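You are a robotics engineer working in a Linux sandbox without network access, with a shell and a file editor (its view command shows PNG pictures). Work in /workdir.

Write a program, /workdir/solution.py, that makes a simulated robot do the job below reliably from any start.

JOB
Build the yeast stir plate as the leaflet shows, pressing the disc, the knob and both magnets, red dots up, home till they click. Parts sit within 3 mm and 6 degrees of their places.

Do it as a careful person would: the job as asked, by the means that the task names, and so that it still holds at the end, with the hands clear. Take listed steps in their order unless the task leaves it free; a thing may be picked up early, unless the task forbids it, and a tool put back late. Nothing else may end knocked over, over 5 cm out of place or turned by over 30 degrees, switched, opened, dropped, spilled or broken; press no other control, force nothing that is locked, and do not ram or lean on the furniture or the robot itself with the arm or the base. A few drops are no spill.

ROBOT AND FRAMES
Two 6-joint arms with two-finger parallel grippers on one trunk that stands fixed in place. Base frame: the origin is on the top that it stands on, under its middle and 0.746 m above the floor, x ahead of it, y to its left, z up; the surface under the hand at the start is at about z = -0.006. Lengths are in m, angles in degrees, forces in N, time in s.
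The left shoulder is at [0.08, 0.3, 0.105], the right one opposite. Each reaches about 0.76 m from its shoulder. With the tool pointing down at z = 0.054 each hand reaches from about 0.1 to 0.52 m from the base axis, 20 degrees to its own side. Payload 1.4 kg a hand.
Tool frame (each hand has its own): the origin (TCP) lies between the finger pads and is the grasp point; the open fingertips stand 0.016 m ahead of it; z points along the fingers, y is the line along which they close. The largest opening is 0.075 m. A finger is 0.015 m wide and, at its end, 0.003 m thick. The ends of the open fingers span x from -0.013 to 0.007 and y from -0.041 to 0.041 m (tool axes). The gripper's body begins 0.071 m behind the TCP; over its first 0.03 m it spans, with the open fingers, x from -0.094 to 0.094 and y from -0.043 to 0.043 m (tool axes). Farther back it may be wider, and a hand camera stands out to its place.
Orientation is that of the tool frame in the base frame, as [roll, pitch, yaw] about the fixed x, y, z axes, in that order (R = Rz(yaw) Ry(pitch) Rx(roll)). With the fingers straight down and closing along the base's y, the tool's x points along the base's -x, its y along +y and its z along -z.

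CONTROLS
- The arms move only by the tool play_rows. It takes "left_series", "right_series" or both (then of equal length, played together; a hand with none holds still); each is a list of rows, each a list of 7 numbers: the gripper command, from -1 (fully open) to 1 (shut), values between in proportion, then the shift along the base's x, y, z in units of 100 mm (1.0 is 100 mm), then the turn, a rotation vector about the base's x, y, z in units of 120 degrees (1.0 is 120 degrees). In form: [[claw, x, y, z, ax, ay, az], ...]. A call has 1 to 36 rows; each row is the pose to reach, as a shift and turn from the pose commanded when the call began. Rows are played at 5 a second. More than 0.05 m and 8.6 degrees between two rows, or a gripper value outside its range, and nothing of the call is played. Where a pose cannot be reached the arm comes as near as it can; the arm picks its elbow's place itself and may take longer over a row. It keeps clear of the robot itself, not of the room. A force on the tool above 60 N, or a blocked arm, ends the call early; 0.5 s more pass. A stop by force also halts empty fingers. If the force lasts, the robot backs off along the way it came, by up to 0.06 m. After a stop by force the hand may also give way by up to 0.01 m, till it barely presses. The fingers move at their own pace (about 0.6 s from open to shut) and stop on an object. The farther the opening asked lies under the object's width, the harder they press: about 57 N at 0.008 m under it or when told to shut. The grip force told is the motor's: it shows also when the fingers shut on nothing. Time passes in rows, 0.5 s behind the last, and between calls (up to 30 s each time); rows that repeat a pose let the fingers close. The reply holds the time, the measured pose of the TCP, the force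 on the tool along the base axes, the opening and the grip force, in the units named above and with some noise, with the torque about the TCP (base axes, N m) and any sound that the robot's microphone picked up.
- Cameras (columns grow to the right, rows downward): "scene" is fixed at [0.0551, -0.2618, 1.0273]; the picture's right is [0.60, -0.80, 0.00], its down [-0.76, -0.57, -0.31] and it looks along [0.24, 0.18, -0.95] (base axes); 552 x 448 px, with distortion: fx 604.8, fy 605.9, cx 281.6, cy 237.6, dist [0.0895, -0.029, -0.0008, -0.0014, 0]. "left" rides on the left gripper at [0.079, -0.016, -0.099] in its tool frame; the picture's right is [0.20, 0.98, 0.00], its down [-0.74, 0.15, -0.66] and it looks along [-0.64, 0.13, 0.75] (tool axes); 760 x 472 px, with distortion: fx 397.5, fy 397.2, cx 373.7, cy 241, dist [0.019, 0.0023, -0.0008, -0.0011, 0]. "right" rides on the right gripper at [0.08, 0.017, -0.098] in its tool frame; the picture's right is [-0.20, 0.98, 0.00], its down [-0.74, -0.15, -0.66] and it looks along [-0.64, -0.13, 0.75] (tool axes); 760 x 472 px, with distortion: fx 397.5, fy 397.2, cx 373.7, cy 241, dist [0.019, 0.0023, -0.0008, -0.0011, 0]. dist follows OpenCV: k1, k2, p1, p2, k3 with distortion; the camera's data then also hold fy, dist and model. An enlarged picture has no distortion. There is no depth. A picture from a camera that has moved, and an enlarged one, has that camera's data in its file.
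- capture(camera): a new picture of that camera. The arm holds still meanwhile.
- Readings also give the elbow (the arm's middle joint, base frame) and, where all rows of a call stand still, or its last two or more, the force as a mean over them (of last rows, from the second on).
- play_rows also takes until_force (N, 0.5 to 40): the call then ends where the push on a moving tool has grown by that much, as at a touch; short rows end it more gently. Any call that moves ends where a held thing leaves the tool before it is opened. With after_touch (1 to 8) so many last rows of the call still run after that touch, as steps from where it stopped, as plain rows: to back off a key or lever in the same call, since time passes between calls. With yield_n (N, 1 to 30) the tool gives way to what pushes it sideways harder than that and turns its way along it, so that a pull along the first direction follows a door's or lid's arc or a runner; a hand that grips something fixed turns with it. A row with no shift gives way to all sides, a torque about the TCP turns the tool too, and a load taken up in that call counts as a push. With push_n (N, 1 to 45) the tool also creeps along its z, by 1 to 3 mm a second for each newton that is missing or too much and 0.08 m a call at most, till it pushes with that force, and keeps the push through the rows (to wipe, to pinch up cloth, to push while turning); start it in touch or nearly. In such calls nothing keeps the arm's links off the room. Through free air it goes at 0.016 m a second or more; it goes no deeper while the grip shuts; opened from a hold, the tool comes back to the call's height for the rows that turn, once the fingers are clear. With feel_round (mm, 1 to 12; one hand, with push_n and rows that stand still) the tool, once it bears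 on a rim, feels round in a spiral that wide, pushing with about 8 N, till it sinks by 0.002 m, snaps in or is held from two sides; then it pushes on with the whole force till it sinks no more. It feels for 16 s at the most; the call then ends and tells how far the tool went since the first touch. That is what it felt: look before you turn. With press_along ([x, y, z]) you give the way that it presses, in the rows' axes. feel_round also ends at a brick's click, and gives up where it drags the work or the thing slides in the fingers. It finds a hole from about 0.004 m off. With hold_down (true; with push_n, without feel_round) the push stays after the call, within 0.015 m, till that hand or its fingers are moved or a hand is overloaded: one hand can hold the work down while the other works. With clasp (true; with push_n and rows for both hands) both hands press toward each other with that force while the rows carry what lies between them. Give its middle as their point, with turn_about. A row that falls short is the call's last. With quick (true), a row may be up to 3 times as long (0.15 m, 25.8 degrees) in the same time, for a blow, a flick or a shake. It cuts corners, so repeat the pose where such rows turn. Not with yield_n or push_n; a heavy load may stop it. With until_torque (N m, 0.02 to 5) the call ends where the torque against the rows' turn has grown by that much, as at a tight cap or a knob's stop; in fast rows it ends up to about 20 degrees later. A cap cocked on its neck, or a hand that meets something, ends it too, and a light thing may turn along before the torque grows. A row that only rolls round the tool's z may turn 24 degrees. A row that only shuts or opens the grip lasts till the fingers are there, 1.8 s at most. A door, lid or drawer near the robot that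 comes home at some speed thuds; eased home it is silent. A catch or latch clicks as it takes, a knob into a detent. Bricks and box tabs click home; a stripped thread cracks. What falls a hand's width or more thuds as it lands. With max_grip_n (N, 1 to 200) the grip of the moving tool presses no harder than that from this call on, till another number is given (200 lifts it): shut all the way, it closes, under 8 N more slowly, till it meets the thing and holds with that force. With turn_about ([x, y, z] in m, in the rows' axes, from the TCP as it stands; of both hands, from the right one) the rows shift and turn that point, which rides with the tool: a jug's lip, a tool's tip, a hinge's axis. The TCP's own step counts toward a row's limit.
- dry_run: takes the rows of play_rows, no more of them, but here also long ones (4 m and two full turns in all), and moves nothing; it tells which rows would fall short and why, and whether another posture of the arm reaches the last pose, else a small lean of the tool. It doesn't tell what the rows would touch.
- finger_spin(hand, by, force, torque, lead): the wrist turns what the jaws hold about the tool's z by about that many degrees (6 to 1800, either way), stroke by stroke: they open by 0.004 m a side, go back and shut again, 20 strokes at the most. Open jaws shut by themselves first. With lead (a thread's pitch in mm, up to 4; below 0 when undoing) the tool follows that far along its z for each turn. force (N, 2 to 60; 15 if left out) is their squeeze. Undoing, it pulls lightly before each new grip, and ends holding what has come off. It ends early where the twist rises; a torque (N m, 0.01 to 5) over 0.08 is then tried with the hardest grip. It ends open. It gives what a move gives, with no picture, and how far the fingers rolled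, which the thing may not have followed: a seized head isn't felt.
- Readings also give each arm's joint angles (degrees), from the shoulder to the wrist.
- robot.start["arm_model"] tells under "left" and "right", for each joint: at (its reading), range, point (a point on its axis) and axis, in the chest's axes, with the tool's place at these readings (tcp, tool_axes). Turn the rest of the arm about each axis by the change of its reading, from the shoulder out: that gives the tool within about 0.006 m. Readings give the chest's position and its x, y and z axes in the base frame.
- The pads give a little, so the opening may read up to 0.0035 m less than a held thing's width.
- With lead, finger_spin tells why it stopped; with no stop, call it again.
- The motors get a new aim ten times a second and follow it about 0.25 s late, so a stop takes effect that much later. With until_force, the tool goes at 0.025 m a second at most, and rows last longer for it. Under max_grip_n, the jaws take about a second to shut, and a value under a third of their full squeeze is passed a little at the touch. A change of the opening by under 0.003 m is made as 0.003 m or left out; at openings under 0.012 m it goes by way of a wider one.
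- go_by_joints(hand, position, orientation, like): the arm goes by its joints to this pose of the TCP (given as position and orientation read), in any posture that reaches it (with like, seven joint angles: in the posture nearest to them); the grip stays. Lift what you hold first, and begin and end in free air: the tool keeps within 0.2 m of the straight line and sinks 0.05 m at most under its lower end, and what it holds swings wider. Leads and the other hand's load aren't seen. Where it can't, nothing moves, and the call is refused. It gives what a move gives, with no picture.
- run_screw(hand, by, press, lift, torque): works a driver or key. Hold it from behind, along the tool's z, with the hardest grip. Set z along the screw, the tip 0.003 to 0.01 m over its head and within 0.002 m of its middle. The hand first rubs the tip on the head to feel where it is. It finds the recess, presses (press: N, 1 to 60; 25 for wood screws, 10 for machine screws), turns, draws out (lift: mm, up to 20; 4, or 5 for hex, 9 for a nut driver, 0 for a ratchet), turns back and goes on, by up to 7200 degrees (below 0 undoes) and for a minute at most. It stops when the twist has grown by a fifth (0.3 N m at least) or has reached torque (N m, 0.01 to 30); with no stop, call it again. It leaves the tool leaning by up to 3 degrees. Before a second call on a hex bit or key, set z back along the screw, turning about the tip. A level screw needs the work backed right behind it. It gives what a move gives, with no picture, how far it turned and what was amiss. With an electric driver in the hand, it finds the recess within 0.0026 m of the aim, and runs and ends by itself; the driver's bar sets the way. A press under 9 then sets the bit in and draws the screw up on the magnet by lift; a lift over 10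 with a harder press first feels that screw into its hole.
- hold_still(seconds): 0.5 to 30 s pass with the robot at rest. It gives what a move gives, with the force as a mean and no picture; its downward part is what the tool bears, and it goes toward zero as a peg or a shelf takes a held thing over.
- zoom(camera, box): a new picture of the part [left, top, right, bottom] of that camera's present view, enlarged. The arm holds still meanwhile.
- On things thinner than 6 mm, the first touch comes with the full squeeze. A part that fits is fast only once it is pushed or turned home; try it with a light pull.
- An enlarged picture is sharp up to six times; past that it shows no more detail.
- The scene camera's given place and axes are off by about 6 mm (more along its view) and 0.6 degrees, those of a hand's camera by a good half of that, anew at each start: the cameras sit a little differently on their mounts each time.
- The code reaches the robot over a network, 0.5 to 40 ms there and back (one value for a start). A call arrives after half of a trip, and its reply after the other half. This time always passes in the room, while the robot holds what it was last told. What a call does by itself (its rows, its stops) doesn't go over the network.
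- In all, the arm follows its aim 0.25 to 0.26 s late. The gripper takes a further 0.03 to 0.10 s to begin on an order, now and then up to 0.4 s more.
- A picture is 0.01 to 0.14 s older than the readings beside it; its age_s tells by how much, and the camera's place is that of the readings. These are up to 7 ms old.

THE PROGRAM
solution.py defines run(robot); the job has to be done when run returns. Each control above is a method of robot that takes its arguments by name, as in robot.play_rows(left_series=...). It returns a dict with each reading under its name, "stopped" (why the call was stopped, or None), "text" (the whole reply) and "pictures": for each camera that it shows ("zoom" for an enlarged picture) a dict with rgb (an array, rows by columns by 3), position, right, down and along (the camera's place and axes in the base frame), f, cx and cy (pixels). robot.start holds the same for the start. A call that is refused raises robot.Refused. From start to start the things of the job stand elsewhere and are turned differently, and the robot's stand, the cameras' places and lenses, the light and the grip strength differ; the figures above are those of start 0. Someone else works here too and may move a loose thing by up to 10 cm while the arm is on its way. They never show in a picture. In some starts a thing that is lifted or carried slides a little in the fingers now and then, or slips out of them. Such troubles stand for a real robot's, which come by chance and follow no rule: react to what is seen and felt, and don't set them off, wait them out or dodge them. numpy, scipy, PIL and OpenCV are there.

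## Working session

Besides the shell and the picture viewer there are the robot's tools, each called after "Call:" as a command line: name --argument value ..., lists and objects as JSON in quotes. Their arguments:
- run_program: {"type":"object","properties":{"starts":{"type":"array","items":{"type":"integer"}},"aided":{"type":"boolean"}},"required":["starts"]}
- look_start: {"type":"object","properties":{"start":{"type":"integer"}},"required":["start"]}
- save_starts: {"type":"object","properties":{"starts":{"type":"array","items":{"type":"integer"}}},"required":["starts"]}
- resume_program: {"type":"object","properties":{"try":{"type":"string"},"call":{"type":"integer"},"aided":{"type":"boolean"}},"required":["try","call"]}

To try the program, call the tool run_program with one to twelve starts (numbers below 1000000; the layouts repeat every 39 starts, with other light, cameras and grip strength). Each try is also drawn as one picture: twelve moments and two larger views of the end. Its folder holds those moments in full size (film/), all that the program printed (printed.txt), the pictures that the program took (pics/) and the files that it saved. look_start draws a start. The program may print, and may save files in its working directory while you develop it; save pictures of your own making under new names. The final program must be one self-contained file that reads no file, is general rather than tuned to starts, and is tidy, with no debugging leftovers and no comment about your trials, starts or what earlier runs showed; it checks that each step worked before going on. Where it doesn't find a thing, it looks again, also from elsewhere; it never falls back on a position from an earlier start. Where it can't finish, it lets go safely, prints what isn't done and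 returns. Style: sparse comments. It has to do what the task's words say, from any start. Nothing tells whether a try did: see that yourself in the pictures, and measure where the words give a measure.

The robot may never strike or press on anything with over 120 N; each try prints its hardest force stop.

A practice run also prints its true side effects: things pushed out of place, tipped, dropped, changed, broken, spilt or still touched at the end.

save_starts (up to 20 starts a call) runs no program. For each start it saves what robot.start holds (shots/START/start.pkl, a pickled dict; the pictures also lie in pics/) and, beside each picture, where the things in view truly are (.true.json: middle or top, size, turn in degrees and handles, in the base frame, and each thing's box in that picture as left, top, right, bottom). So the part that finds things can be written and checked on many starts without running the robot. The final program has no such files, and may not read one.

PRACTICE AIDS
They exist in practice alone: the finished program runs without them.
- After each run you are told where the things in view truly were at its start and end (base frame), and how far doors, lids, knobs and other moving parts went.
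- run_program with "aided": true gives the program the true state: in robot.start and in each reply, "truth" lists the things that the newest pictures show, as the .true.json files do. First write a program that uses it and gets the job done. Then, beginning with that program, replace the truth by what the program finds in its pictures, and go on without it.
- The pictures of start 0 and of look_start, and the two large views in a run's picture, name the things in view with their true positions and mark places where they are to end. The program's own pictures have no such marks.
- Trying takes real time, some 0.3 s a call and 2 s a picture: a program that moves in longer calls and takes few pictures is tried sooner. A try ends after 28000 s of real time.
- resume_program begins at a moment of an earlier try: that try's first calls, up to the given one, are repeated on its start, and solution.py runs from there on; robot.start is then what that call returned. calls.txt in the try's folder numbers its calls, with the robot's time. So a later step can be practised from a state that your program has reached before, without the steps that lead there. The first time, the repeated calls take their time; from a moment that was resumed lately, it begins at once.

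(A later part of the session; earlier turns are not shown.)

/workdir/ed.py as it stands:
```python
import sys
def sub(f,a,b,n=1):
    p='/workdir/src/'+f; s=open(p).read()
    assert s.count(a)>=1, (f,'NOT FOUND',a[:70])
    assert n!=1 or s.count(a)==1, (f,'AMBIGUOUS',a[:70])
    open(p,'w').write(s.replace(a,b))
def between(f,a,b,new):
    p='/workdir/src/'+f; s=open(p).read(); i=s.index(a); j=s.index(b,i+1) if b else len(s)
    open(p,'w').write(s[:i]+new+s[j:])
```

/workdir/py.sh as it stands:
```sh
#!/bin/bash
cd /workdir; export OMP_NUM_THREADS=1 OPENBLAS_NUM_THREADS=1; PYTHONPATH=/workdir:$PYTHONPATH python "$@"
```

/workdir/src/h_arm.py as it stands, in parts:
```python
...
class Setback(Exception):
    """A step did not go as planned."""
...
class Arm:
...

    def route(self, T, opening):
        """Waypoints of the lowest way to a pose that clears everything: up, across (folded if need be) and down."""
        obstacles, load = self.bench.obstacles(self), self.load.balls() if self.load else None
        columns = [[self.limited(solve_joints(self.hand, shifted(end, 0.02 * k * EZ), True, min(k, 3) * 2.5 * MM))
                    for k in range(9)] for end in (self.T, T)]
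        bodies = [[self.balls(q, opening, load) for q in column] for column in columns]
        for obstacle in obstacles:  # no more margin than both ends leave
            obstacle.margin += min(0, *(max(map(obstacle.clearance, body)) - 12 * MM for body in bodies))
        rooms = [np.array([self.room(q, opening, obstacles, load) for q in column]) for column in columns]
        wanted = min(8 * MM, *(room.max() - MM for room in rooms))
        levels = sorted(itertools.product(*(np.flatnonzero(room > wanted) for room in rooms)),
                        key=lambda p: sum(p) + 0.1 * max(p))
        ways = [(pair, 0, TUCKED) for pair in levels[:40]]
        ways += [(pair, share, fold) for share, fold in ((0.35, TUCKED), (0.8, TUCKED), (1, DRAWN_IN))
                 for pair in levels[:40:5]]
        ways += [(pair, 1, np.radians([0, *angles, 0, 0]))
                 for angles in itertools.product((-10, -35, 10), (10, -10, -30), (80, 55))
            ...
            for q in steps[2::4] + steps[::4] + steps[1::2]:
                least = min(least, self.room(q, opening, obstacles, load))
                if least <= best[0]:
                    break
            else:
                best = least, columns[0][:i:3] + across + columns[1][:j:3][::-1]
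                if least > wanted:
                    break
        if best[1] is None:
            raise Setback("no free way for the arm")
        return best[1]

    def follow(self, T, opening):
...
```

```bash
cd /workdir && cat src/m_handle.py
```

```text
# ---------------------------------------------------------------- handling

class Handler:
    """Takes things, sets them down and puts them in, guided by the hand's camera."""

    def __init__(self, bench, plan, lookout):
        self.bench, self.world, self.plan, self.lookout = bench, bench.world, plan, lookout

    def level(self, thing, T):
        """The pose of a thing of the table with the place and heading of T."""
        flat = T @ inv(resized(thing.rest, self.world.scale))
        return flat_pose(*flat[:3, 3], yaw_of(flat)) @ resized(thing.rest, self.world.scale)

    def pick(self, thing, move):
        arm, grip, root, rest = move.arm, move.grip, thing.root, thing.rest
        planned = target = thing.T @ grip.G
        arm.travel(above(target, HOVER), grip.wide + 12 * MM)
        for height in (18 * MM, 0):
            seen = self.level(root, self.lookout.check(arm, root))
            target = seen @ inv(root.T) @ thing.T @ grip.G
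            shift, turn = gap(planned, target)
            dbg("  pick", thing.kind, shift / MM, turn / DEG)  #D
            if thing.rest is not rest or norm(shift) > 12 * MM or norm(turn) > 20 * DEG:
                raise Replan(f"the {thing.kind} has moved")
            if height:
                arm.set_opening(grip.wide)
            arm.settle(above(target, height), 0.5 * MM + height / 6)
        held, thing.lost_at = inv(arm.T) @ target @ inv(grip.G), thing.middle()
        arm.set_opening(0)
        dbg("  width", arm.width / MM, grip.width / MM, gap(arm.T, target)[0] / MM)  #D
        if not arm.grips(grip.width):
            arm.set_opening(grip.wide)
            raise Setback(f"the {thing.kind} is not in the fingers")
        thing.ride(arm, squared(held, grip))
        arm.load, arm.grip, arm.misses = thing, grip, 0
        self.watch_load(arm, lifted=False)
        arm.rise(20 * MM, 5 * MM)
        arm.rise(HOVER - 20 * MM)
        arm.check_load()

    def watch_load(self, arm, view=None, lifted=True):
        """Measures how the held thing sits in the fingers. Once lifted, it can only have slid down or swung."""
        thing, tool, scale = arm.load, arm.T, self.world.scale
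        view = view or self.bench.close_up(arm, thing.corners())
        about_pad = inv(tool @ pose(PAD)) @ thing.T
        shape = Shape(1).joined([(self.bench.body(thing), pose(about_pad[:3, :3].T @ about_pad[:3, 3] / scale))])
        guess = pose(apply(tool, PAD), thing.T[:3, :3])
        axes = np.column_stack([np.cross(tool[:3, 1], EZ), tool[:3, 1], EZ])
        square = tool @ squared(thing.offset, arm.grip) @ inv(thing.T) @ guess
        shifts, turns, steps = ([0.4, 0.4, 1], [0.7, 2.5, 2], (0 * EZ, -2.5 * EZ, -5 * EZ)) if lifted \
            else ([1.5, 0.7, 1], [0.7, 1, 2], (0 * EY, EY, -EY))
        stiffness, blockers = leeway(np.array(shifts), np.array(turns), axes=axes), self.bench.blockers(view, thing)
        fits = [(fit_shape([view], shape, shifted(square, axes @ step * MM), scale, stiffness, blockers, reaches),
                 -0.1 * (step[2] < 0)) for step in steps for reaches in ((2.5, 1.2, 0.6), (1, 0.6))]
        fits.append((fit_shape([view], shape, guess, scale, 16 * stiffness, blockers, (1.2, 0.6)), 0.02 * lifted))
        fit = max(fits, key=lambda pair: pair[0].score + pair[1])[0]
        dbg_held(view, thing, shape, fit, guess, axes, blockers)  #D
        if fit.score > 0.5:
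            thing.offset = inv(tool) @ fit.T @ inv(guess) @ thing.T

    def release(self, arm):
        """Opens the fingers as far as there is room, and draws them off."""
        obstacles, arm.load = self.bench.obstacles(without=[arm.load]), None
        openings = np.minimum(arm.grip.width + np.array([18, 14, 10, 6]) * MM, OPEN)
        opening = next((wide for wide in openings if arm.room(arm.joints, wide, obstacles) > 0), openings[-1])
        arm.relax(2 * MM)
        for _ in range(2):
            if arm.width < opening - 2 * MM:
                arm.set_opening(opening)
        before = arm.T  #D
        arm.rise(15 * MM, 6 * MM)
        dbg("  released", (opening - arm.grip.width) / MM, (arm.width - opening) / MM, gap(before, arm.T)[0] @ before[:3, :3] / MM)  #D
        arm.rise(HOVER - 15 * MM)

    def let_go(self, arm):
        """Lowers what is held onto whatever is under it."""
        self.lower(arm, shifted(arm.T, (self.world.table - arm.load.corners()[:, 2].min()) * EZ), 4 * MM)
        arm.load.lose()
        self.release(arm)

    def put_down(self, arm, T, rest):
        thing = arm.load
        arm.travel(shifted(T @ inv(thing.offset), 30 * MM * EZ))
        self.watch_load(arm)
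        target = T @ inv(thing.offset)
        arm.settle(shifted(target, 6 * MM * EZ), 2 * MM)
        self.lower(arm, shifted(target, -3 * MM * EZ), 4 * MM)
        arm.check_load()
        thing.stand(thing.T, rest, 3, 5)
        thing.lost_at = thing.middle()
        self.release(arm)
        self.lookout.check(arm, thing)

    def drag(self, thing, move):
        arm = move.arm
        arm.travel(shifted(thing.T @ move.grip.G, 25 * MM * EZ), OPEN)
        planned, seen = thing.T, self.level(thing, self.lookout.check(arm, thing))
        if norm(gap(planned, seen)[0]) > 20 * MM:
            raise Replan(f"the {thing.kind} has moved")
        target = shifted(planned @ move.grip.G, gap(planned, seen)[0])
        arm.set_opening(0)
        arm.settle(shifted(target, 10 * MM * EZ), 1.5 * MM)
        self.lower(arm, target, 4 * MM, mouth=-np.inf)
        start = arm.T
        shift, turn = gap(arm.read, shifted(arm.aim, -4 * MM * arm.stretch ** 2 * EZ))
        aims = [arm.aim_for(T) for T in [start] * 2 + stepped(start, shifted(start, move.goal), 4 * MM, DEG)]
        for first in range(0, len(aims), 3):
            shift[2] += 0.7 * max(target[2, 3] - arm.T[2, 3], 0)
            if arm.play([pose(aim[:3, 3] + shift, rot(turn) @ aim[:3, :3]) for aim in aims[first:first + 3]]):
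                break
            dbg("    drag", gap(target, arm.T)[0] / MM, shift / MM, arm.force)  #D
        dbg("  dragged", gap(start, arm.T)[0] / MM, arm.force)  #D
        thing.stand(shifted(seen, gap(start, arm.T)[0]), thing.rest, 8, 15)
        arm.relax()
        arm.rise(HOVER)
        arm.set_opening(OPEN)
        self.lookout.check(arm, thing)

    def line_up(self, arm, base, base_pose, seat, height):
        """Brings the held part that high over its seat on the base; returns the base's pose as seen from there."""
        bench, part = self.bench, arm.load
        for _ in range(4):
            arm.settle(shifted(base_pose @ seat @ inv(part.offset), height * EZ), 0.45 * MM)
            arm.check_load()
            view = bench.close_up(arm, np.vstack([part.corners(), part.corners(base_pose @ seat)]),
                                  (60 if part.kind == "top" else 20) * MM)
            self.watch_load(arm, view)
            blockers = bench.blockers(view, base)
            fit = fit_shape([view], bench.body(base), base_pose, self.world.scale,
                            leeway(np.array([1, 1, 0.5]), 0.3), blockers, (3, 1.5, 0.7))
            dbg_fit(bench, view, base, fit, blockers, gap(base_pose @ seat, fit.T @ seat)[0] / MM)  #D
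            if fit.score > 0.55:
                base_pose = fit.T
            elif fit.score < 0.4 and not arm.misses:
                raise Setback(f"the {base.kind} is not clearly seen")
            shift, turn = gap(part.T, base_pose @ seat)
            dbg("  line", shift / MM, turn / DEG)  #D
            dbg_truth(bench, part.kind, False)  #D
            if norm(shift[:2]) < 0.7 * MM and norm(turn) < 1.2 * DEG:
                break
        return base_pose

    def lower(self, arm, target, firmly=6 * MM, mouth=np.inf):
        """Lowers the tool till it bears on something, with most care above the mouth; returns the way left."""
        held_up, target = 0.0, pose(target[:3, 3], arm.T[:3, :3])
        while held_up < firmly * arm.stretch and arm.T[2, 3] > target[2, 3] - 3 * MM * arm.stretch:
            (shift, turn), before = gap(arm.T, target), arm.T[2, 3]
            step, gain = (1.2 * MM, 0.7) if -shift[2] > mouth else (2 * MM, 0.4 * (held_up < 3 * MM))
            arm.nudge(gain * shift * [1, 1, 0] - step * EZ, gain * turn)
            held_up = max(held_up + 0.9 * step - (before - arm.T[2, 3]), 0)
            dbg("    low", gap(target, arm.T)[0] / MM, held_up / MM, arm.force)  #D
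        dbg("  lowered", gap(target, arm.T)[0] / MM, arm.force)  #D
        return arm.T[2, 3] - target[2, 3]

    def feel_round(self, arm, target, depth, lightly):
        """Rubs the part round, wider and then harder, till it sinks to that height over its seat."""
        centre, radius = arm.aim, 2 * MM
        for deeper in np.array([0, 0, 0, 0] if lightly else [0, 0, 0, 0, 0, 6, 6]) * MM:
            centre, visited = shifted(centre, -deeper * EZ), []
            for quarter in np.split(np.linspace(0, 2 * np.pi, 16), 4):
                arm.play([shifted(centre, radius * np.array([np.cos(a), np.sin(a), 0])) for a in quarter])
                visited.append(gap(target, arm.T)[0])
                dbg("    feel", visited[-1] / MM, arm.force)  #D
                if visited[-1][2] < depth:
                    arm.nudge(gap(arm.aim, centre)[0] / 2)
                    return True
            centre = shifted(centre, -np.mean(visited, axis=0) * [1, 1, 0])
            radius += 1.3 * MM * (np.ptp(visited, axis=0)[:2].max() < 4.5 * MM)
        return False

    def press(self, arm, target, force, clicks):
        """Presses straight down, with that force at the most, till there are more clicks."""
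        start = arm.T
        for _ in range(round(force / 2)):
            drift = gap(start, arm.T)[0][:2]
            gave_way = arm.T[2, 3] < target[2, 3] - (3 + force / 4) * MM * arm.stretch or norm(drift) > 12 * MM
            if self.bench.clicks > clicks or arm.force[2] > force or gave_way:
                break
            if arm.bear_on(np.append(np.clip(0.2 * arm.force[:2] - 100 * drift, -1, 1), -2.5)):
                break
            dbg("    press", gap(target, arm.T)[0] / MM, arm.force, gap(arm.read, arm.aim)[0] / MM, gap(arm.read, arm.aim)[1] / DEG)  #D

    def insert(self, arm, parent, goal, entry, force):
        """Sets the held part into its place on the parent and presses it with that force."""
        bench, part, base = self.bench, arm.load, parent.root
        seat, entry = inv(base.T) @ parent.T @ resized(goal, self.world.scale), entry * MM * self.world.scale
        planned = base.T @ seat
        hover = shifted(planned @ inv(part.offset), (entry + 30 * MM) * EZ)
        if part is bench.top:  # held aside at first, it leaves half of the case in sight
            asides = [shifted(hover, side * MM * base.T[:3, 1] - 10 * MM * EZ) for side in (55, -55, 30, -30, 0)]
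            hover = min(asides, key=lambda T: effort(arm, T, arm.width, bench.obstacles(), 0) > 2)
        arm.travel(hover)
        self.watch_load(arm)
        base_pose, clicks = self.lookout.check(arm, base), bench.clicks
        if norm(gap(planned, base_pose @ seat)[0]) > 15 * MM or norm(gap(planned, base_pose @ seat)[1]) > 10 * DEG:
            raise Replan(f"the {base.kind} has moved")
        mouth = entry - 3.3 * MM
        inside, swings = min(mouth, 8 * MM), part is bench.board  # pushed hard on one end, it turns in the fingers
        for along in (0, 1.8, -1.8, 3.4, -3.4) if swings else (0, 0, 0):
            aimed = seat @ pose(along * MM * EX)
            base_pose = self.line_up(arm, base, base_pose, aimed, entry + 3 * MM)
            target = shifted(arm.T, gap(part.T, base_pose @ aimed)[0])
            left = self.lower(arm, target, mouth=mouth)
            if left > inside and bench.clicks == clicks and self.feel_round(arm, target, left - 2 * MM, swings):
                left = self.lower(arm, pose([*arm.T[:2, 3], target[2, 3]]))
            if left < inside or bench.clicks > clicks:
                break
            arm.relax()
        else:
            raise Setback(f"the {part.kind} does not go in")
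        self.press(arm, target, force, clicks)
        part.ride(parent, goal)
        self.release(arm)
        part.clicked = bench.clicks > clicks

    def push_home(self, part, move):
        """Presses a part that sits in its seat with the shut fingertips."""
        arm, clicks = move.arm, self.bench.clicks
        arm.travel(shifted(part.T @ move.grip.G, HOVER * EZ), 0)
        target = self.lookout.check(arm, part.root) @ inv(part.root.T) @ part.T @ move.grip.G
        arm.settle(shifted(target, 4 * MM * EZ))
        self.lower(arm, target)
        self.press(arm, target, 48 if SEATS[part.kind].clicks else 12, clicks)
        arm.relax()
        arm.rise(HOVER)
        part.clicked = self.bench.clicks > clicks

    def inspect(self, arm, part):
        """Measures how far the part stands out of its seat; None if it isn't seen there."""
        bench, scale = self.bench, self.world.scale
        arm.set_opening(max(arm.width, 45 * MM))
        home = self.lookout.check(arm, bench.case) @ inv(bench.case.T) @ part.T
        view = bench.close_up(arm, part.corners(home), 12 * MM)
        blockers = bench.blockers(view, part)
        dbg_dump(part.kind, view, home, scale, blockers)  #D
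        play = 3.5 * DEG * (part is bench.board)
        starts = [shifted(home, h * MM * EZ) for h in (0, 4, 8)]
        starts += [home @ spin(lean, EX) for lean in (-play, play) if play]
        fits = [fit_shape([view], part.shape, T, scale, leeway(np.array([0.5, 0.5, 3]), np.array([1, 1, 3])), blockers,
                          (2.5, 1.2, 0.7)) for T in starts]
        fit = max(fits, key=lambda f: f.score + 0.1 * (f is fits[0]))
        shift, turn = gap(home, fit.T)
        dbg("  SEATED", part.kind, shift / MM, turn / DEG, part.clicked)  #D
        dbg_truth(bench, part.kind, False)  #D
        if not bench.convincing(view, part, fit, blockers, 0.1):
            return None
        if part is bench.fan or part is bench.disc:
            part.offset = part.offset @ flat_pose(*(shift @ home[:3, :3])[:2] / scale, 0, turn[2])
        return max(shift[2], norm(shift[:2])) + max(norm(turn[:2]) - play, 0) * np.ptp(part.shape.corners[:, 0]) / 2
```

```bash
cd /workdir && cat tmp/rt.py; echo ------; cat tmp/rt2.py; echo -----; cat src/f_room.py; cat src/d_fit.py
```

```text
import pickle,sys
sys.path.insert(0,'/workdir')
import solution as S
from solution import *
S.dbg=lambda *a:None
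class R:
    start=pickle.load(open('/workdir/shots/61/start.pkl','rb'))
    class Refused(Exception): pass
def mk():
    job=Job(R()); b=job.bench
    v=b.view("scene",R.start["pictures"]["scene"])
    b.leaflet=Leaflet(b.world,v,0.51,-0.09,-0.66,0.4)
    for t,(x,y,a) in ((b.case,(342,-150,-52)),(b.top,(436,-399,-178)),(b.fan,(290,181,-154)),(b.block,(197,-10,-52)),(b.disc,(301,29,0)),(b.knob,(201,-286,0))):
        t.stand(flat_pose(x*MM,y*MM,0,a*DEG))
    return job,b
def put(b,arm,q):
    T=chain(arm.hand,q)[0]
    b.reply={**b.reply,arm.hand+"_position":T[:3,3],arm.hand+"_orientation":Rotation.from_matrix(T[:3,:3]).as_euler("xyz",degrees=True)}
    arm.aim=arm.read
if __name__=="__main__":
    job,b=mk(); L,Rr=b.arms
    put(b,L,RAISED+[-60*DEG,0,0,0,0,0])
    park=TUCKED+[-40*DEG,0,0,0,0,0]
    put(b,Rr,park)
    _,e=job.plan.direct(b.fan); move=cheapest([m for m in e if m.arm is Rr],job.plan.taking(b.fan))
    print(move.arm.hand,move.cost)
    T=above(b.fan.T@move.grip.G,HOVER)
    def show(w):
        obs=b.obstacles(Rr)
        print(np.array(w)/DEG)
        steps=[q for a,c in zip(w,w[1:]) for q in Rr.sweep(a,c)]
        print(np.array([[o.clearance(Rr.balls(q,OPEN,None)[3:])/MM for o in obs] for q in steps]).min(0))
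    show(Rr.route(T,OPEN))
    for d in ((0,0,0),(3,3,-3),(5,0,0),(0,5,0),(-5,0,0)):
        put(b,Rr,solve_joints("right",shifted(T,np.array(d)*MM)))
        try: show(Rr.route(chain("right",park)[0],OPEN))
        except Setback as e: print(d,e)
------
from rt import *
job,b=mk(); L,Rr=b.arms
put(b,L,RAISED+[-60*DEG,0,0,0,0,0])
park=TUCKED+[-40*DEG,0,0,0,0,0]
put(b,Rr,park)
_,e=job.plan.direct(b.fan); move=cheapest([m for m in e if m.arm is Rr],job.plan.taking(b.fan))
T=above(b.fan.T@move.grip.G,HOVER)
obs=b.obstacles(Rr)
def cl(q): return np.array([o.clearance(Rr.balls(q,OPEN,None)[3:])/MM for o in obs]).round().astype(int)
for k in range(9):
    q=Rr.limited(solve_joints("right",shifted(T,0.02*k*EZ),True,min(k,3)*2.5*MM))
    print(k,(q/DEG).round(),cl(q))
a=solve_joints("right",T)
for fold in (TUCKED,DRAWN_IN):
  for s in np.linspace(0,1,6):
    q=a+s*(fold-a)*[0,1,1,1,1,0]; print('fold',s.round(1),(q/DEG).round(),cl(q))
  for s in np.linspace(0,1,6):
    p=q+s*(park-q); print('swing',s.round(1),(p/DEG).round(),cl(p))
-----


# --------------------------------------------------------------- clearance

ROOMY = 30 * MM
FINGER_SECTIONS = np.array([(16.4, -6, 2.5), (10, -13, 4), (-2, -25, 7),
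                            (-17, -42, 16), (-24, -50, 20), (-40, -88, 27)])


def box_corners(x0, x1, y0, y1, z0, z1):
    return np.array([(x, y, z) for x in (x0, x1) for y in (y0, y1) for z in (z0, z1)], float)


def post_corners(x, y, radius, top):
    a = np.arange(10) * np.pi / 5
    return np.array([(x + radius * np.cos(b), y + radius * np.sin(b), z) for b in a for z in (-0.02, top)])


def finger_balls():
    """Balls (x, y, z, radius) over one finger's skin, with y from its inner face."""
    balls = []
    for z in (16.4, 13.5, 10.5, 7.5, 4.5, 1.5, -2, -5.5, -9, -13, -17, -21, -25, -30, -35, -40):
        back, thick = (np.interp(-z, -FINGER_SECTIONS[:, 0], FINGER_SECTIONS[:, k]) for k in (1, 2))
        radius = (16.4 - z) / 20
        for x in np.linspace(back, 7, 5):
            balls.append((x, thick * (0.5 if x == back else 1), z, radius))
        balls += [(back, 0, z, radius), (7, 0, z, radius)]
    return np.array(balls) * MM


FINGER_BALLS = finger_balls()
PALM_BALLS = np.array([(x, y, -58, 22) for x in (-74, -42, -10) for y in (-30, 0, 30)]
                      + [(-44, 0, z, 36) for z in (-95, -130)]) * MM


def hand_balls(hand, opening):
    """Balls that cover the gripper and its camera, in the tool's frame."""
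    finger = FINGER_BALLS + [0, opening / 2, 0, 0]
    side = 18 if hand == "right" else -18
    camera = [(87, side, -107, 19)] + [(x, side / 2, -116, 13) for x in (5, 25, 45, 65)]
    return np.vstack([finger, finger * [1, -1, 1, 1], PALM_BALLS, np.array(camera) * MM])


def link_balls(hand, q):
    """Balls that cover the upper arm (the first six), the forearm and the wrist, in the base frame."""
    _, (_, shoulder, elbow, knuckle, wrist, _), axes = chain(hand, q)
    crook = elbow + 0.06 * rot(-axes[2] * (np.pi / 2 - FOREARM_BEND)) @ unit(knuckle - elbow)
    balls = [(*(shoulder + t * (elbow - shoulder)), 0.042) for t in np.linspace(0, 1, 6)]
    balls += [(*(crook + t * (knuckle - crook)), 0.045) for t in np.linspace(0, 1, 6)]
    return np.array(balls + [(*wrist, 0.04), (*(wrist - 0.05 * axes[4]), 0.04)])


def moved_balls(T, balls):
    return np.column_stack([apply(T, balls[:, :3]), balls[:, 3]])


def hand_hulls(T, opening):
    """Corners of convex pieces round the fingers and the palm, to tell what they hide."""
    hulls = [box_corners(-90, 9, -50, 50, -90, -42) * MM]
    for a in (-1, 1):
        for sections in (FINGER_SECTIONS[:3], FINGER_SECTIONS[2:5], FINGER_SECTIONS[4:]):
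            hulls.append([(x * MM, a * (opening / 2 + y * MM), z * MM) for z, back, thick in sections
                          for x, y in ((back, 0), (7, 0), (7, thick), (back / 2, thick))])
        hulls.append(box_corners(-0.088, 0.008, a * opening / 2, a * (opening / 2 + 0.03), -0.075, -0.04))
    return [apply(T, corners) for corners in hulls]


def arm_hulls(hand, q, opening):
    """Corners of convex pieces round a whole arm."""
    T = chain(hand, q)[0]
    links, gripper = link_balls(hand, q), moved_balls(T, hand_balls(hand, opening))
    spikes = np.vstack([np.eye(3), -np.eye(3), unit(box_corners(-1, 1, -1, 1, -1, 1))]) * 1.15
    groups = [links[[0, 5]], links[[5, 6]], links[[6, 11]], links[11:], gripper[-7:-5], gripper[-5:]]
    return [(g[:, None, :3] + g[:, None, 3:] * spikes).reshape(-1, 3) for g in groups] \
        + [np.vstack([gripper[:-16, :3], apply(T, box_corners(-0.092, 0.008, -0.065, 0.065, -0.08, -0.04))])]


class Obstacle:
    """Convex solids to keep a margin from."""

    def __init__(self, corners, margin, solids=None):
        self.solids = solids or [hull_planes(corners)]
        self.planes = np.concatenate(self.solids)
        self.first = np.cumsum([0] + [len(s) for s in self.solids[:-1]])
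        self.corners, self.margin = corners, margin
        self.middle, self.half = (corners.max(0) + corners.min(0)) / 2, np.ptp(corners, axis=0) / 2

    def clearance(self, balls, least=ROOMY):
        near = balls[(np.abs(balls[:, :3] - self.middle) - self.half).max(1) - balls[:, 3] < least + self.margin]
        if not len(near):
            return least
        heights = np.maximum.reduceat(near[:, :3] @ self.planes[:, :3].T + self.planes[:, 3], self.first, axis=1)
        return min(float((heights.min(1) - near[:, 3]).min()) - self.margin, least)


def clearance(obstacles, balls, least=ROOMY):
    for obstacle in obstacles:
        least = obstacle.clearance(balls, least)
    return least


def mast_hulls(eye):
    """Corners of convex pieces round the leaning mast and its head, unless the eye sits on it."""
    foot, bend, head = (np.array([x, 0, z]) + size * box_corners(-1, 1, -1, 1, -1, 1)
                        for x, z, size in ((-0.012, 0.11, 0.024), (-0.17, 0.53, 0.024), (-0.145, 0.64, 0.055)))
    return [np.vstack([foot, bend]), np.vstack([bend, head])] if norm(eye - head.mean(0)) > 0.15 else []


def stand_obstacles(T):
    """The arms' feet and the camera's pole."""
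    pieces = [(post_corners(0, 0, 0.053, 0.06), 5), (post_corners(0, 0, 0.04, 0.6), 18)]
    for x, y, _ in ARM_BASE.values():
        plates = [box_corners(x - a, x + a, y - b, y + b, -0.02, z)
                  for a, b, z in ((0.045, 0.11, 0), (0.036, 0.1, 0.012))]
        pieces += [(np.vstack(plates), 1), (post_corners(x, y, 0.05, 0.15), 15)]
    return [Obstacle(apply(T, corners), margin * MM) for corners, margin in pieces]


# ------------------------------------------------------------ edge fitting

def tones(view):
    """The picture on a scale that evens out dark and bright edges, and the size of its grain there."""
    if view.tones is None:
        view.tones = cv2.GaussianBlur(cv2.LUT(view.rgb, np.log(np.arange(25, 281, dtype=np.float32))), (0, 0), 0.6)
        slope = np.linalg.norm(view.tones[::4, 2:] - view.tones[::4, :-2], axis=2) / 2
        view.grain = max(float(np.median(slope)), 0.004)
    return view.tones, view.grain


def visible_edges(view, shape, T, scale, blockers=(), margin=2):
    """Edge samples in sight: places and tangents in the base frame, weights and indices."""
    eye = view.T[:3, 3]
    points, tangents, weights, seen = shape.seen_from(apply(inv(T), eye) / scale)
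    points, tangents = apply(T, points * scale), tangents @ T[:3, :3].T
    seen &= view.inside(view.project(points), margin) & ((points - eye) @ view.T[:3, 2] > 0.02)
    seen[seen] = ~hidden(list(blockers), points[seen], eye)
    return points[seen], tangents[seen], weights[seen], np.flatnonzero(seen)


def edge_frames(view, points, tangents):
    uv = view.project(points)
    along = unit(view.project(points + 0.1 * MM * tangents) - uv)
    return uv, along, along[:, ::-1] * [-1, 1]


def edges_across(view, uv, along, across, reach, keep=5):
    """Offsets (px) and strengths (0 to 1) of the clearest edges on a short line across each sample."""
    image, grain = tones(view)
    t = np.arange(-reach - 2, reach + 3)
    grid = uv[:, None, None] + t[:, None] * across[:, None, None] \
        + np.arange(-3, 3.1, 1.5)[:, None, None] * along[:, None, None]
    strip = cv2.remap(image, grid.reshape(len(uv), -1, 2).astype(np.float32), None, cv2.INTER_LINEAR,
                      borderMode=cv2.BORDER_REPLICATE).reshape(len(uv), 5, len(t), 3)
    profile = strip.mean(1)
    slope = np.linalg.norm(profile[:, 2:] - profile[:, :-2], axis=2) / 2
    slant = np.linalg.norm(strip[:, 3:].mean(1) - strip[:, :2].mean(1), axis=2)[:, 2:-2] / 4.5
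    before, here, after = slope[:, :-2], slope[:, 1:-1], slope[:, 2:]
    peak = (here > before) & (here >= after) & (slant < 0.5 * here)
    offsets = t[2:-2] + 0.5 * (after - before) / np.maximum(2 * here - before - after, 1e-9) * peak
    excess = np.maximum(here / grain - 0.8, 0) * peak
    strength = excess / (excess + 1.5) * np.sqrt(np.minimum(3 * here / (here.max(1, keepdims=True) + 1e-9), 1))
    best = np.argsort(-strength, axis=1)[:, :keep]
    return np.take_along_axis(offsets, best, 1), np.take_along_axis(strength, best, 1)


def nudged(T, scale, step):
    return pose(T[:3, 3] + step[:3], rot(step[3:6]) @ T[:3, :3]), scale * (1 + step[6])


def leeway(shift, turn, size=1e-5, axes=np.eye(3)):
    """Stiffness of a guess that may be off by so many mm and degrees along the axes, and by a share in size."""
    K = np.zeros((7, 7))
    K[:3, :3] = axes @ np.diag((np.ones(3) * shift * MM) ** -2.0) @ axes.T
    K[3:6, 3:6] = axes @ np.diag((np.ones(3) * turn * DEG) ** -2.0) @ axes.T
    K[6, 6] = size ** -2.0
    return K


class Fit:
    """Pose and size of a shape, the share and the number of its edges found, and how sure each unknown is."""

    def __init__(self, T, scale, score=0.0, count=0.0, information=None):
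        self.T, self.scale, self.score, self.count = T, scale, score, count
        self.information = np.zeros((7, 7)) if information is None else information


def edge_equations(view, shape, T, scale, blockers, reach):
    points, tangents, weights, _ = visible_edges(view, shape, T, scale, blockers)
    if len(points) < 4:
        return None
    per_mm = view.focal[0] * MM / np.median(np.linalg.norm(points - view.T[:3, 3], axis=1))
    reach_px = int(np.clip(reach * per_mm, 3, 40))
    uv, along, across = edge_frames(view, points, tangents)
    offsets, strengths = edges_across(view, uv, along, across, reach_px)
    pull = np.stack([((view.project(points + 1e-5 * e) - uv) * across).sum(1) / 1e-5 for e in np.eye(3)], 1)
    arm = points - T[:3, 3]
    J = np.column_stack([pull, np.cross(arm, pull), (arm * pull).sum(1)])
    noise = np.full(len(uv), np.hypot(0.55, 0.16 * per_mm))
    return J, offsets, strengths, weights, noise, np.full(len(uv), reach_px)


def fit_shape(views, shape, T, scale, stiffness, blockers=(), reaches=(3, 1.5, 1), anchor=None):
    """Moves a shape till its edges lie on those of the pictures; the anchor pose holds it with that stiffness."""
    anchor, scale0, result = T if anchor is None else anchor, scale, Fit(T, scale)
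    for reach in reaches:
        equations = [e for e in (edge_equations(v, shape, T, scale, blockers, reach) for v in views) if e]
        if not equations:
            return Fit(T, scale)
        J, offsets, strengths, weights, noise, reach_px = map(np.concatenate, zip(*equations))
        drift = np.concatenate([*gap(anchor, T), [scale / scale0 - 1]])
        step = np.zeros(7)
        for shrink in np.geomspace(0.5, 0.15, 8):
            sigma = np.maximum(shrink * reach_px, noise)
            misfit = offsets - (J @ step)[:, None]
            belief = strengths * np.exp(-0.5 * (misfit / sigma[:, None]) ** 2)
            total = belief.sum(1)
            aim = (belief * offsets).sum(1) / (total + 1e-9)
            trust = weights * total / (total + 0.25) / (2 * sigma) ** 2
            information = J.T @ (J * trust[:, None])
            step = np.linalg.solve(information + stiffness, J.T @ (trust * aim) - stiffness @ drift)
        misfit = (offsets - (J @ step)[:, None]) / (1.5 * noise[:, None])
        found = (np.minimum(2 * strengths, 1) * np.exp(-0.5 * misfit ** 2)).max(1) @ weights
        T, scale = nudged(T, scale, step)
        result = Fit(T, scale, found / weights.sum(), found, information)
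    return result


def edge_maps(image, shrink):
    """For eight directions, how clearly an edge runs so near each pixel of the shrunk picture."""
    image = cv2.resize(image, None, fx=1 / shrink, fy=1 / shrink, interpolation=cv2.INTER_AREA)
    gx, gy = cv2.Scharr(image, -1, 1, 0) / 32, cv2.Scharr(image, -1, 0, 1) / 32
    xx, yy, xy = (gx * gx).sum(2), (gy * gy).sum(2), (gx * gy).sum(2)
    slope, heading = np.sqrt(xx + yy), np.arctan2(2 * xy, xx - yy) / 2
    excess = np.maximum(slope / max(np.median(slope), 0.006) - 1.2, 0)
    clear = excess / (excess + 2.5) * (slope / (cv2.dilate(slope, np.ones((3, 3))) + 1e-9))
    layers = [cv2.dilate(clear * np.cos(heading - k * np.pi / 8) ** 12, np.ones((3, 3))) for k in range(8)]
    maps = np.stack([cv2.GaussianBlur(layer, (0, 0), 0.8) for layer in layers])
    maps -= 0.5 * maps.mean(0)
    maps[:, [0, -1]] = maps[:, :, [0, -1]] = 0.1
    return maps


def search_shape(view, shape, poses, scale, shifts, grid, blockers=(), best=4):
    """The best of the poses, each tried at all the shifts; grid is their spacing in m."""
    per_m = view.focal[0] / norm(poses[0][:3, 3] - view.T[:3, 3])
    shrink = max(round(grid * per_m) / 2, 1)
    uv = view.project(np.vstack([apply(T, shape.corners * scale) for T in poses]))
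    uv, border = np.clip(uv, 0, view.size), 1.5 * per_m * np.abs(shifts).max() + 12 * shrink
    low, high = np.clip([uv.min(0) - border, uv.max(0) + border], 0, view.size).astype(int)
    maps, found = edge_maps(tones(view)[0][low[1]:high[1], low[0]:high[0]], shrink), []
    for T in poses:
        points, tangents, weights, _ = visible_edges(view, shape, T, scale, blockers, margin=-30)
        if len(points) < 12:
            continue
        pick, extent = np.linspace(0, len(points) - 1, min(len(points), 170)).astype(int), np.sqrt(weights.sum())
        points, tangents, weights = points[pick], tangents[pick], weights[pick]
        across = edge_frames(view, points, tangents)[2]
        heading = np.round(np.arctan2(across[:, 1], across[:, 0]) * 8 / np.pi).astype(int) % 8
        local = apply(inv(view.T), points) + (shifts @ view.T[:3, :3])[:, None]
        uv = np.clip((view.pixels(local.astype(np.float32)) - low + 0.5) / shrink, 0, np.array(maps.shape[:0:-1]) - 1)
        scores = maps[heading, uv[..., 1].astype(int), uv[..., 0].astype(int)] @ weights / weights.sum()
        for _ in range(min(best, 4)):
            k = scores.argmax()
            found.append((scores[k] * extent, shifted(T, shifts[k])))
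            scores[np.linalg.norm(shifts - shifts[k], axis=1) < 1.6 * grid] = -1
    found.sort(key=lambda entry: -entry[0])
    return [T for _, T in found[:best]]


def level_shifts(radius, grid, heights=(0.0,)):
    g = np.arange(-np.ceil(radius / grid), np.ceil(radius / grid) + 1) * grid
    shifts = np.stack(np.meshgrid(g, g, heights), -1).reshape(-1, 3)
    return shifts[np.linalg.norm(shifts[:, :2], axis=1) <= radius + grid / 2]
```

```bash
cd /workdir && cat src/n_job.py; cat src/x_dev.py; cat build.sh
```

```text
# ------------------------------------------------------------------ the job

class Job:
    def __init__(self, robot):
        self.bench = bench = Bench(robot)
        self.plan, self.lookout = Planner(bench), Lookout(bench)
        self.handler = Handler(bench, self.plan, self.lookout)
        self.steps = [bench.board, bench.fan, bench.disc, *bench.magnets, bench.top, bench.knob]
        self.trouble = None

    def carry(self, thing, move, rest):
        if not move:
            return self.drag(thing)
        dbg("CARRY", thing.kind, move.arm.hand, move.cost, move.goal[:3, 3])  #D
        if not thing.holder:
            self.handler.pick(thing, move)
        if thing is self.bench.board:
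            return self.unload(move.arm)
        return self.handler.put_down(move.arm, move.goal, rest)

    def drag(self, thing):
        move = thing in self.steps and not thing.carrier and not thing.astray and self.plan.dragging(thing)
        if not move:
            if thing.astray and not thing.holder:
                thing.lose()
            raise Setback(f"no grip reaches the {thing.kind}")
        dbg("DRAG", thing.kind, move.arm.hand, move.cost, move.goal)  #D
        self.handler.drag(thing, move)

    def put_in(self, part, move):
        dbg("FIT", part.kind, move.arm.hand, move.cost, -np.arcsin(move.grip.G[2, 0]) / DEG)  #D
        seat = SEATS[part.kind]
        if not part.holder:
            self.handler.pick(part, move)
        self.handler.insert(move.arm, self.plan.parent(part), move.goal, seat.entry, 27 if seat.clicks else 6)
        self.finish(part, move.arm)

    def finish(self, part, arm):
        """Checks a part in its seat, and presses it home if need be."""
        for pressed in range(3):
            proud = self.handler.inspect(arm, part)
            for side in (1, -1):
                if proud is None and not part.clicked:
                    proud = self.handler.inspect(self.lookout.face(part, unit(side * part.T[:3, 1] + EZ / 3)), part)
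            if proud is None and not part.clicked:
                part.lose()
                raise Setback(f"the {part.kind} is not in its seat")
            sight_will_do = pressed == 2 or not SEATS[part.kind].clicks
            part.fitted = part.clicked or sight_will_do and proud < (2.2 + 0.7 * pressed) * MM
            if part.fitted:
                return
            move = pressed < 2 and self.plan.pressing(part)
            if not move:
                raise Setback(f"the {part.kind} does not go home")
            self.handler.push_home(part, move)
            arm = move.arm

    def unload(self, arm):
        bench, thing = self.bench, arm.load
        if thing is bench.board:
            self.lookout.find(bench.block)
            self.handler.insert(arm, bench.block, IN_BLOCK, 11, 0)
        else:
            self.carry(thing, self.plan.setting_down(thing), LYING if thing.rest is LYING else UPRIGHT)

    def advance(self, part):
        """Takes one step toward having the part in its seat."""
        plan, case = self.plan, self.bench.case
        for arm in self.bench.arms:
            if arm.load not in (None, part):
                self.unload(arm)
        self.lookout.find(case)
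        if part.carrier is plan.parent(part):
            return self.finish(part, self.lookout.face(part, EZ))
        if part.holder:
            move = part.rest is UPRIGHT and part.holder.misses < 2 and plan.going_on(part)
            return self.put_in(part, move) if move else self.unload(part.holder)
        self.lookout.find(part)
        if part.kind == "magnet" and not part.end_seen:
            self.lookout.find_dot(part)
        if part.astray:
            return self.carry(part, plan.righting(part), UPRIGHT)
        move, endings = plan.direct(part)
        if not endings or part.kind == "board" and (not move or plan.case_cost(case.T) > 2):
            self.carry(case, plan.shifting_case(part), UPRIGHT)
        elif part.rest is LYING:
            self.carry(part, *plan.raising(part, endings))
        elif move:
            self.put_in(part, move)
        else:
            self.carry(part, plan.handing_over(part, endings), UPRIGHT)

    def recover(self):
        """Eases the arms, and looks where everything is now."""
        for arm in self.bench.arms:
            arm.misses += 1
            with suppress(Setback):
                arm.relax()
            if arm.load and not arm.grips(arm.grip.width):
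                thing, arm.load = arm.load, None
                thing.lose()
                with suppress(Setback):
                    self.lookout.find(thing)
        self.lookout.survey()

    def attempt(self, step, *arguments):
        """Takes a step; False if it met with a setback."""
        try:
            step(*arguments)
        except Replan as change:
            dbg("REPLAN", change)  #D
            self.trouble = change
        except Exception as trouble:
            dbg("SETBACK", trouble if isinstance(trouble, Setback) else "Error " + traceback.format_exc())  #D
            self.trouble = trouble
            with suppress(Exception):
                self.recover()
            return False
        return True

    def next_part(self):
        left = [part for part in self.steps if not part.fitted]
        alike = [part for part in left if part.kind == left[0].kind]
        return min(alike, key=lambda part: part.setbacks // 2, default=None)

    def build(self):
        self.attempt(self.lookout.take_stock)
        for arm in self.bench.arms:
            self.attempt(self.lookout.calibrate, arm)
        while (part := self.next_part()) and part.tries < 30 and part.setbacks < 9:
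            self.plan.jitter = 0.15 * max(part.tries - 3, 0) + 0.3 * part.setbacks
            part.tries += 1
            part.setbacks += not self.attempt(self.advance, part)

    def withdraw(self):
        for arm, way in itertools.product(self.bench.arms, (self.unload, self.unload, self.handler.let_go)):
            if arm.load:
                self.attempt(way, arm)
        self.attempt(self.lookout.survey)
        dbg_truth(self.bench)  #D

    def work(self):
        if self.attempt(self.lookout.orient):
            self.build()
            self.withdraw()
        left = [part.kind for part in self.steps if not part.fitted]
        silent = [part.kind for part in self.steps if SEATS[part.kind].clicks and not part.clicked]
        if left:
            print(f"Not done: {', '.join(left)} still to be put in ({self.trouble}).")
        elif silent:
            print(f"All parts are seen in their seats, but no click was heard from: {', '.join(silent)}.")
        else:
            print("The stir plate is built.")


def run(robot):
    Job(robot).work()


import os, pickle, traceback
np.set_printoptions(precision=2, suppress=True, linewidth=200)
DBG = {"out": None, "n": 0, "truth": None, "clock": 0, "calls": 0, "pics": 0, "save": True}
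SHORTN = {'stir plate case': 'case', 'speed board': 'board', 'fan': 'fan', 'stir plate top': 'top', 'magnet disc': 'disc', 'magnet': 'magnet', 'speed knob': 'knob', 'slotted block': 'block'}
def dbg(*a):
    if DBG["out"] is None: DBG["out"] = open("out.txt", "w")
    print("%d|%.0f" % (DBG["calls"], DBG["clock"]), *[round(float(x), 3) if isinstance(x, (float, np.floating)) else x for x in a], file=DBG["out"], flush=True)
def dbg_reply(r):
    if "clock" not in r:
        if "heard" in r["text"]: dbg("  TEXT in picture", r["text"])
        return
    DBG["clock"] = r["clock"]
    x = [l[:260] for l in r['text'].split('\n') if not l.startswith(('left_', 'right_', 'left joints', 'right joints', 'chest', 'clock', 'stops so far', 'hardest'))]
    if x: dbg("  TEXT", x)
def dbg_draw(view, name, points, corners, size=420):
    if not DBG["save"]: return ""
    im = (255 * (view.rgb[..., ::-1] / 255.) ** 0.65).astype(np.uint8)
    uv = np.clip(view.project(corners), 0, view.size)
    c = (uv.min(0) + uv.max(0)) / 2; h = max(np.ptp(uv, axis=0).max() * 0.6, 10); k = size / (2 * h)
    im = cv2.warpAffine(im, np.array([[k, 0, -k * (c[0] - h)], [0, k, -k * (c[1] - h)]]), (size, size))
    for u in (view.project(points) - c + h) * k:
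        cv2.circle(im, (int(u[0] * 16), int(u[1] * 16)), 10, (0, 255, 0), -1, cv2.LINE_AA, 4)
    DBG["n"] += 1
    cv2.imwrite("f%03d_%s.jpg" % (DBG["n"], name), im)
    return "f%03d" % DBG["n"]
def dbg_fit(bench, view, thing, fit, blockers, *more):
    shape = bench.body(thing)
    n = dbg_draw(view, thing.kind, visible_edges(view, shape, fit.T, fit.scale, blockers)[0], apply(fit.T, shape.corners * fit.scale))
    dbg("  fit", n, thing.kind, "%.2f n%d" % (fit.score, fit.count), *more)
def dbg_held(view, thing, shape, fit, guess, axes, blockers):
    n = dbg_draw(view, "held", visible_edges(view, shape, fit.T, fit.scale, blockers)[0], apply(fit.T, shape.corners * fit.scale))
    d, w = gap(guess, fit.T)
    dbg("  held", n, thing.kind, "%.2f n%d" % (fit.score, fit.count), d @ axes / MM, w @ axes / DEG)
def dbg_magnet(bench, view, middle, scores, k, T, ray):
    m = apply(T, EZ * bench.world.scale * MAGNET_HEIGHT / 2)
    T = shifted(T, view.T[:3, 3] + ray * norm(m - view.T[:3, 3]) - m)
    n = dbg_draw(view, "magnet", apply(T, SHAPES["magnet"].corners * bench.world.scale), middle + box_corners(-1, 1, -1, 1, 0, 0) * 0.02, 260)
    dbg("  magnet", n, middle[:2], "k", k, "%.2f rival %.2f lying %.2f up %.2f" % (scores[k], scores[(k + 18) % 36], scores[:36].max(), scores[36]))
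def dbg_dump(kind, view, T, scale, blockers):
    pickle.dump((kind, {k: getattr(view, k) for k in ("rgb", "size", "focal", "centre", "dist", "T")}, T, scale, blockers), open("d%03d_%s.pkl" % (DBG["n"], kind), "wb"))
def true_T(t, sc):
    T = flat_pose(*t['centre'][:2], t['foot_top_z'][0], t['yaw'] * DEG)
    return T @ pose((0, 25 * MM * sc, 0)) if 'case' in t['name'] else T
def dbg_state(bench):
    o = []
    for t in bench.things:
        if not t.on_table: o.append(t.kind + ":-"); continue
        c = [x for x in DBG["truth"] or [] if SHORTN.get(x["name"]) == t.kind]
        if not c: o.append(t.kind + "?" * t.missing + "@%d,%d" % tuple(t.middle()[:2] / MM)); continue
        x = min(c, key=lambda x: norm(x["centre"] - t.middle()))
        per = {"fan": 90, "top": 90, "disc": 180, "block": 180, "knob": 1e-9}.get(t.kind, 360)
        o.append("%s%s(%.0f,%.0f,%.0f)" % (t.kind, "?" * t.missing, *(t.middle() - x["centre"])[:2] / MM, wrap(yaw_of(t.T) / DEG - x["yaw"], per)))
    dbg("  state s=%.3f z=%.1f" % (bench.world.scale, bench.world.table / MM), *o)
def dbg_truth(bench, kind=None, fresh=True):
    if not DBG["truth"]: return
    if fresh: bench.robot.hold_still(seconds=0.5); pickle.dump((bench.world.__dict__, DBG["truth"]), open("world.pkl", "wb"))
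    c = [x for x in DBG["truth"] if "case" in x["name"]]
    if not c: return
    C = true_T(c[0], bench.world.scale); o = []
    for x in DBG["truth"]:
        k = SHORTN.get(x["name"]); p = apply(inv(C), x["centre"]) / bench.world.scale
        if k and k != "case" and (kind == k or kind is None) and norm(p[:2]) < 0.12:
            o.append("%s(%.1f,%.1f z%.1f yaw%.0f tilt%d)" % (k, *p[:2] / MM, (x["foot_top_z"][0] - C[2, 3]) / MM / bench.world.scale, wrap(x["yaw"] - c[0]["yaw"], 360), x["tilt"]))
    dbg("  TRUTH", *o)
class Spy:
    def __init__(s, r):
        s.r = r; s.start = r.start; s.Refused = r.Refused; DBG["truth"] = r.start.get("truth")
    def __getattr__(s, name):
        def call(**kw):
            out = getattr(s.r, name)(**kw); DBG["calls"] += 1
            if out.get("truth"): DBG["truth"] = out["truth"]
            return out
        return call
import contextlib
@contextlib.contextmanager
def suppress(kind):
    try: yield
    except kind as e: dbg("SETBACK (suppressed)", e if isinstance(e, Setback) else "Error " + traceback.format_exc())
if "run" in globals():
    _run = run
    def run(robot):
        t = time.process_time()
        try: _run(Spy(robot))
        except Exception:
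            dbg("Error", traceback.format_exc())
        dbg("END cpu", time.process_time() - t)
#!/bin/bash
# build.sh dev|final
cd /workdir
if [ "$1" = final ]; then cat src/[a-w]_*.py | grep -v '#D$' > solution.py; else cat src/[a-w]_*.py src/x_dev.py > solution.py; fi
python -m py_compile solution.py && wc -l solution.py
```

```bash
cd /workdir && cat > tmp/e1.py <<'EOF'
from ed import *
sub('h_arm.py','''    def route(self, T, opening):''','''    def route(self, T, opening, care=1.0):''')
sub('h_arm.py','''        for obstacle in obstacles:  # no more margin than both ends leave
            obstacle.margin += min(''','''        for obstacle in obstacles:  # no more margin than both ends leave
            obstacle.margin *= care
            obstacle.margin += min(''')
sub('h_arm.py','''        if best[1] is None:
            raise Setback("no free way for the arm")
        return best[1]
''','''        if best[1] is None and care < 0.5:
            raise Setback("no free way for the arm")
        return best[1] or self.route(T, opening, care - 0.4)
''')
EOF
./py.sh tmp/e1.py && ./build.sh dev && ./py.sh tmp/rt.py; grep -n "def obstacles" -A28 src/j_bench.py
```

```text
2866 solution.py
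right 2.256812057495117
[[-40.    -9.    21.    78.    -0.     0.  ]
 [-40.    10.    10.    80.     0.     0.  ]
 [ 66.66  10.    10.    80.     0.    38.12]
 [ 66.66  55.47 -52.7   68.57  15.37  38.12]]
[30.    4.88 30.   30.   30.   18.79 25.16  9.88 30.   30.   28.84 30.   30.   30.   30.   30.   30.   30.   30.   30.   30.   30.   -0.36]
[[ 66.66  55.47 -52.7   68.57  15.37  38.12]
 [ 66.66  10.    10.    80.     0.    38.12]
 [-40.    10.    10.    80.     0.     0.  ]
 [-40.    -9.    21.    78.    -0.     0.  ]]
[30.    4.88 30.   30.   30.   18.79 25.16 19.09 30.   30.   30.   30.   30.   30.   30.   30.   30.   30.   30.   30.   30.   30.   -0.36]
[[ 66.48  57.32 -55.49  69.47  15.31  37.95]
 [ 66.48  10.    10.    55.     0.    37.95]
 [-40.    10.    10.    55.     0.     0.  ]
 [-40.    -9.    21.    78.    -0.     0.  ]]
[30.    5.6  30.   30.   30.   17.54 28.66 13.73 24.52 30.   30.   30.   30.   30.   30.   30.   30.   30.   30.   30.   30.   30.   -0.92]
[[ 66.14  56.48 -54.59  69.32  15.2   37.61]
 [ 66.14  10.    10.    55.     0.    37.61]
 [-40.    10.    10.    55.     0.     0.  ]
 [-40.    -9.    21.    78.    -0.     0.  ]]
[30.    7.68 30.   30.   30.   17.57 25.93 14.92 24.5  30.   30.   30.   30.   30.   30.   30.   30.   30.   30.   30.   30.   30.   -0.53]
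[[ 66.88  58.24 -57.97  71.12  15.44  38.34]
 [ 66.88  10.    10.    80.     0.    38.34]
 [-40.    10.    10.    80.     0.     0.  ]
 [-40.    -9.    21.    78.    -0.     0.  ]]
[30.    3.51 30.   30.   30.   18.09 27.21 14.4  30.   30.   30.   30.   30.   30.   30.   30.   30.   30.   30.   30.   30.   30.   -3.11]
[[ 67.18  54.55 -50.99  67.92  15.53  38.63]
 [ 67.18  10.    10.    55.     0.    38.63]
 [-40.    10.    10.    55.     0.     0.  ]
 [-40.    -9.    21.    78.    -0.     0.  ]]
[30.    1.34 30.   30.   30.   19.45 30.   21.25 24.5  30.   30.   30.   30.   30.   30.   30.   30.   30.   30.   30.   30.   30.   -0.7 ]
121:    def obstacles(self, arm=None, without=()):
122-        """What stands in the way: exactly, or roughly and with more margin for an arm that travels."""
123-        rough = arm is not None
124-        found = stand_obstacles(self.stand.T)
125-        found += [Obstacle(self.leaflet.corners(), (30 if rough else 12) * MM), Obstacle(self.leaflet.wall(), 15 * MM)]
126-        for thing in self.things:
127-            if thing.on_table and thing not in without:
128-                solids = None if rough else moved_solids(thing.T, thing.shape.solids, self.world.scale)
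129-                found.append(Obstacle(thing.corners(), 4 * MM if rough else MM, solids))
130-        if rough:
131-            found.append(Obstacle(box_corners(-2, 2, -2, 2, -1, self.world.table), 20 * MM))
132-            found += [Obstacle(hull, 20 * MM) for hull in arm_hulls(arm.other.hand, arm.other.joints, arm.other.width)]
133-        return found
134-
135-    # pictures
136-
137-    def view(self, source, picture, enlarged=False):
138-        """A picture with the hulls of the robot and a mask of the pixels that they leave free."""
139-        view = self.world.view(source, picture)
140-        view.palette = self.palettes["zoom" if enlarged else source]
141-        view.hulls = mast_hulls(view.T[:3, 3]) if source == "scene" else []
142-        for arm in self.arms:
143-            own = arm.hand == source
144-            view.hulls += hand_hulls(arm.T, arm.width) if own else arm_hulls(arm.hand, arm.joints, arm.width)
145-        view.mask = open_mask(view, view.hulls)
146-        view.robot = [hull_planes(hull, 0.5 * MM) for hull in view.hulls]
147-        return view
148-
149-    def cues(self, view):
```

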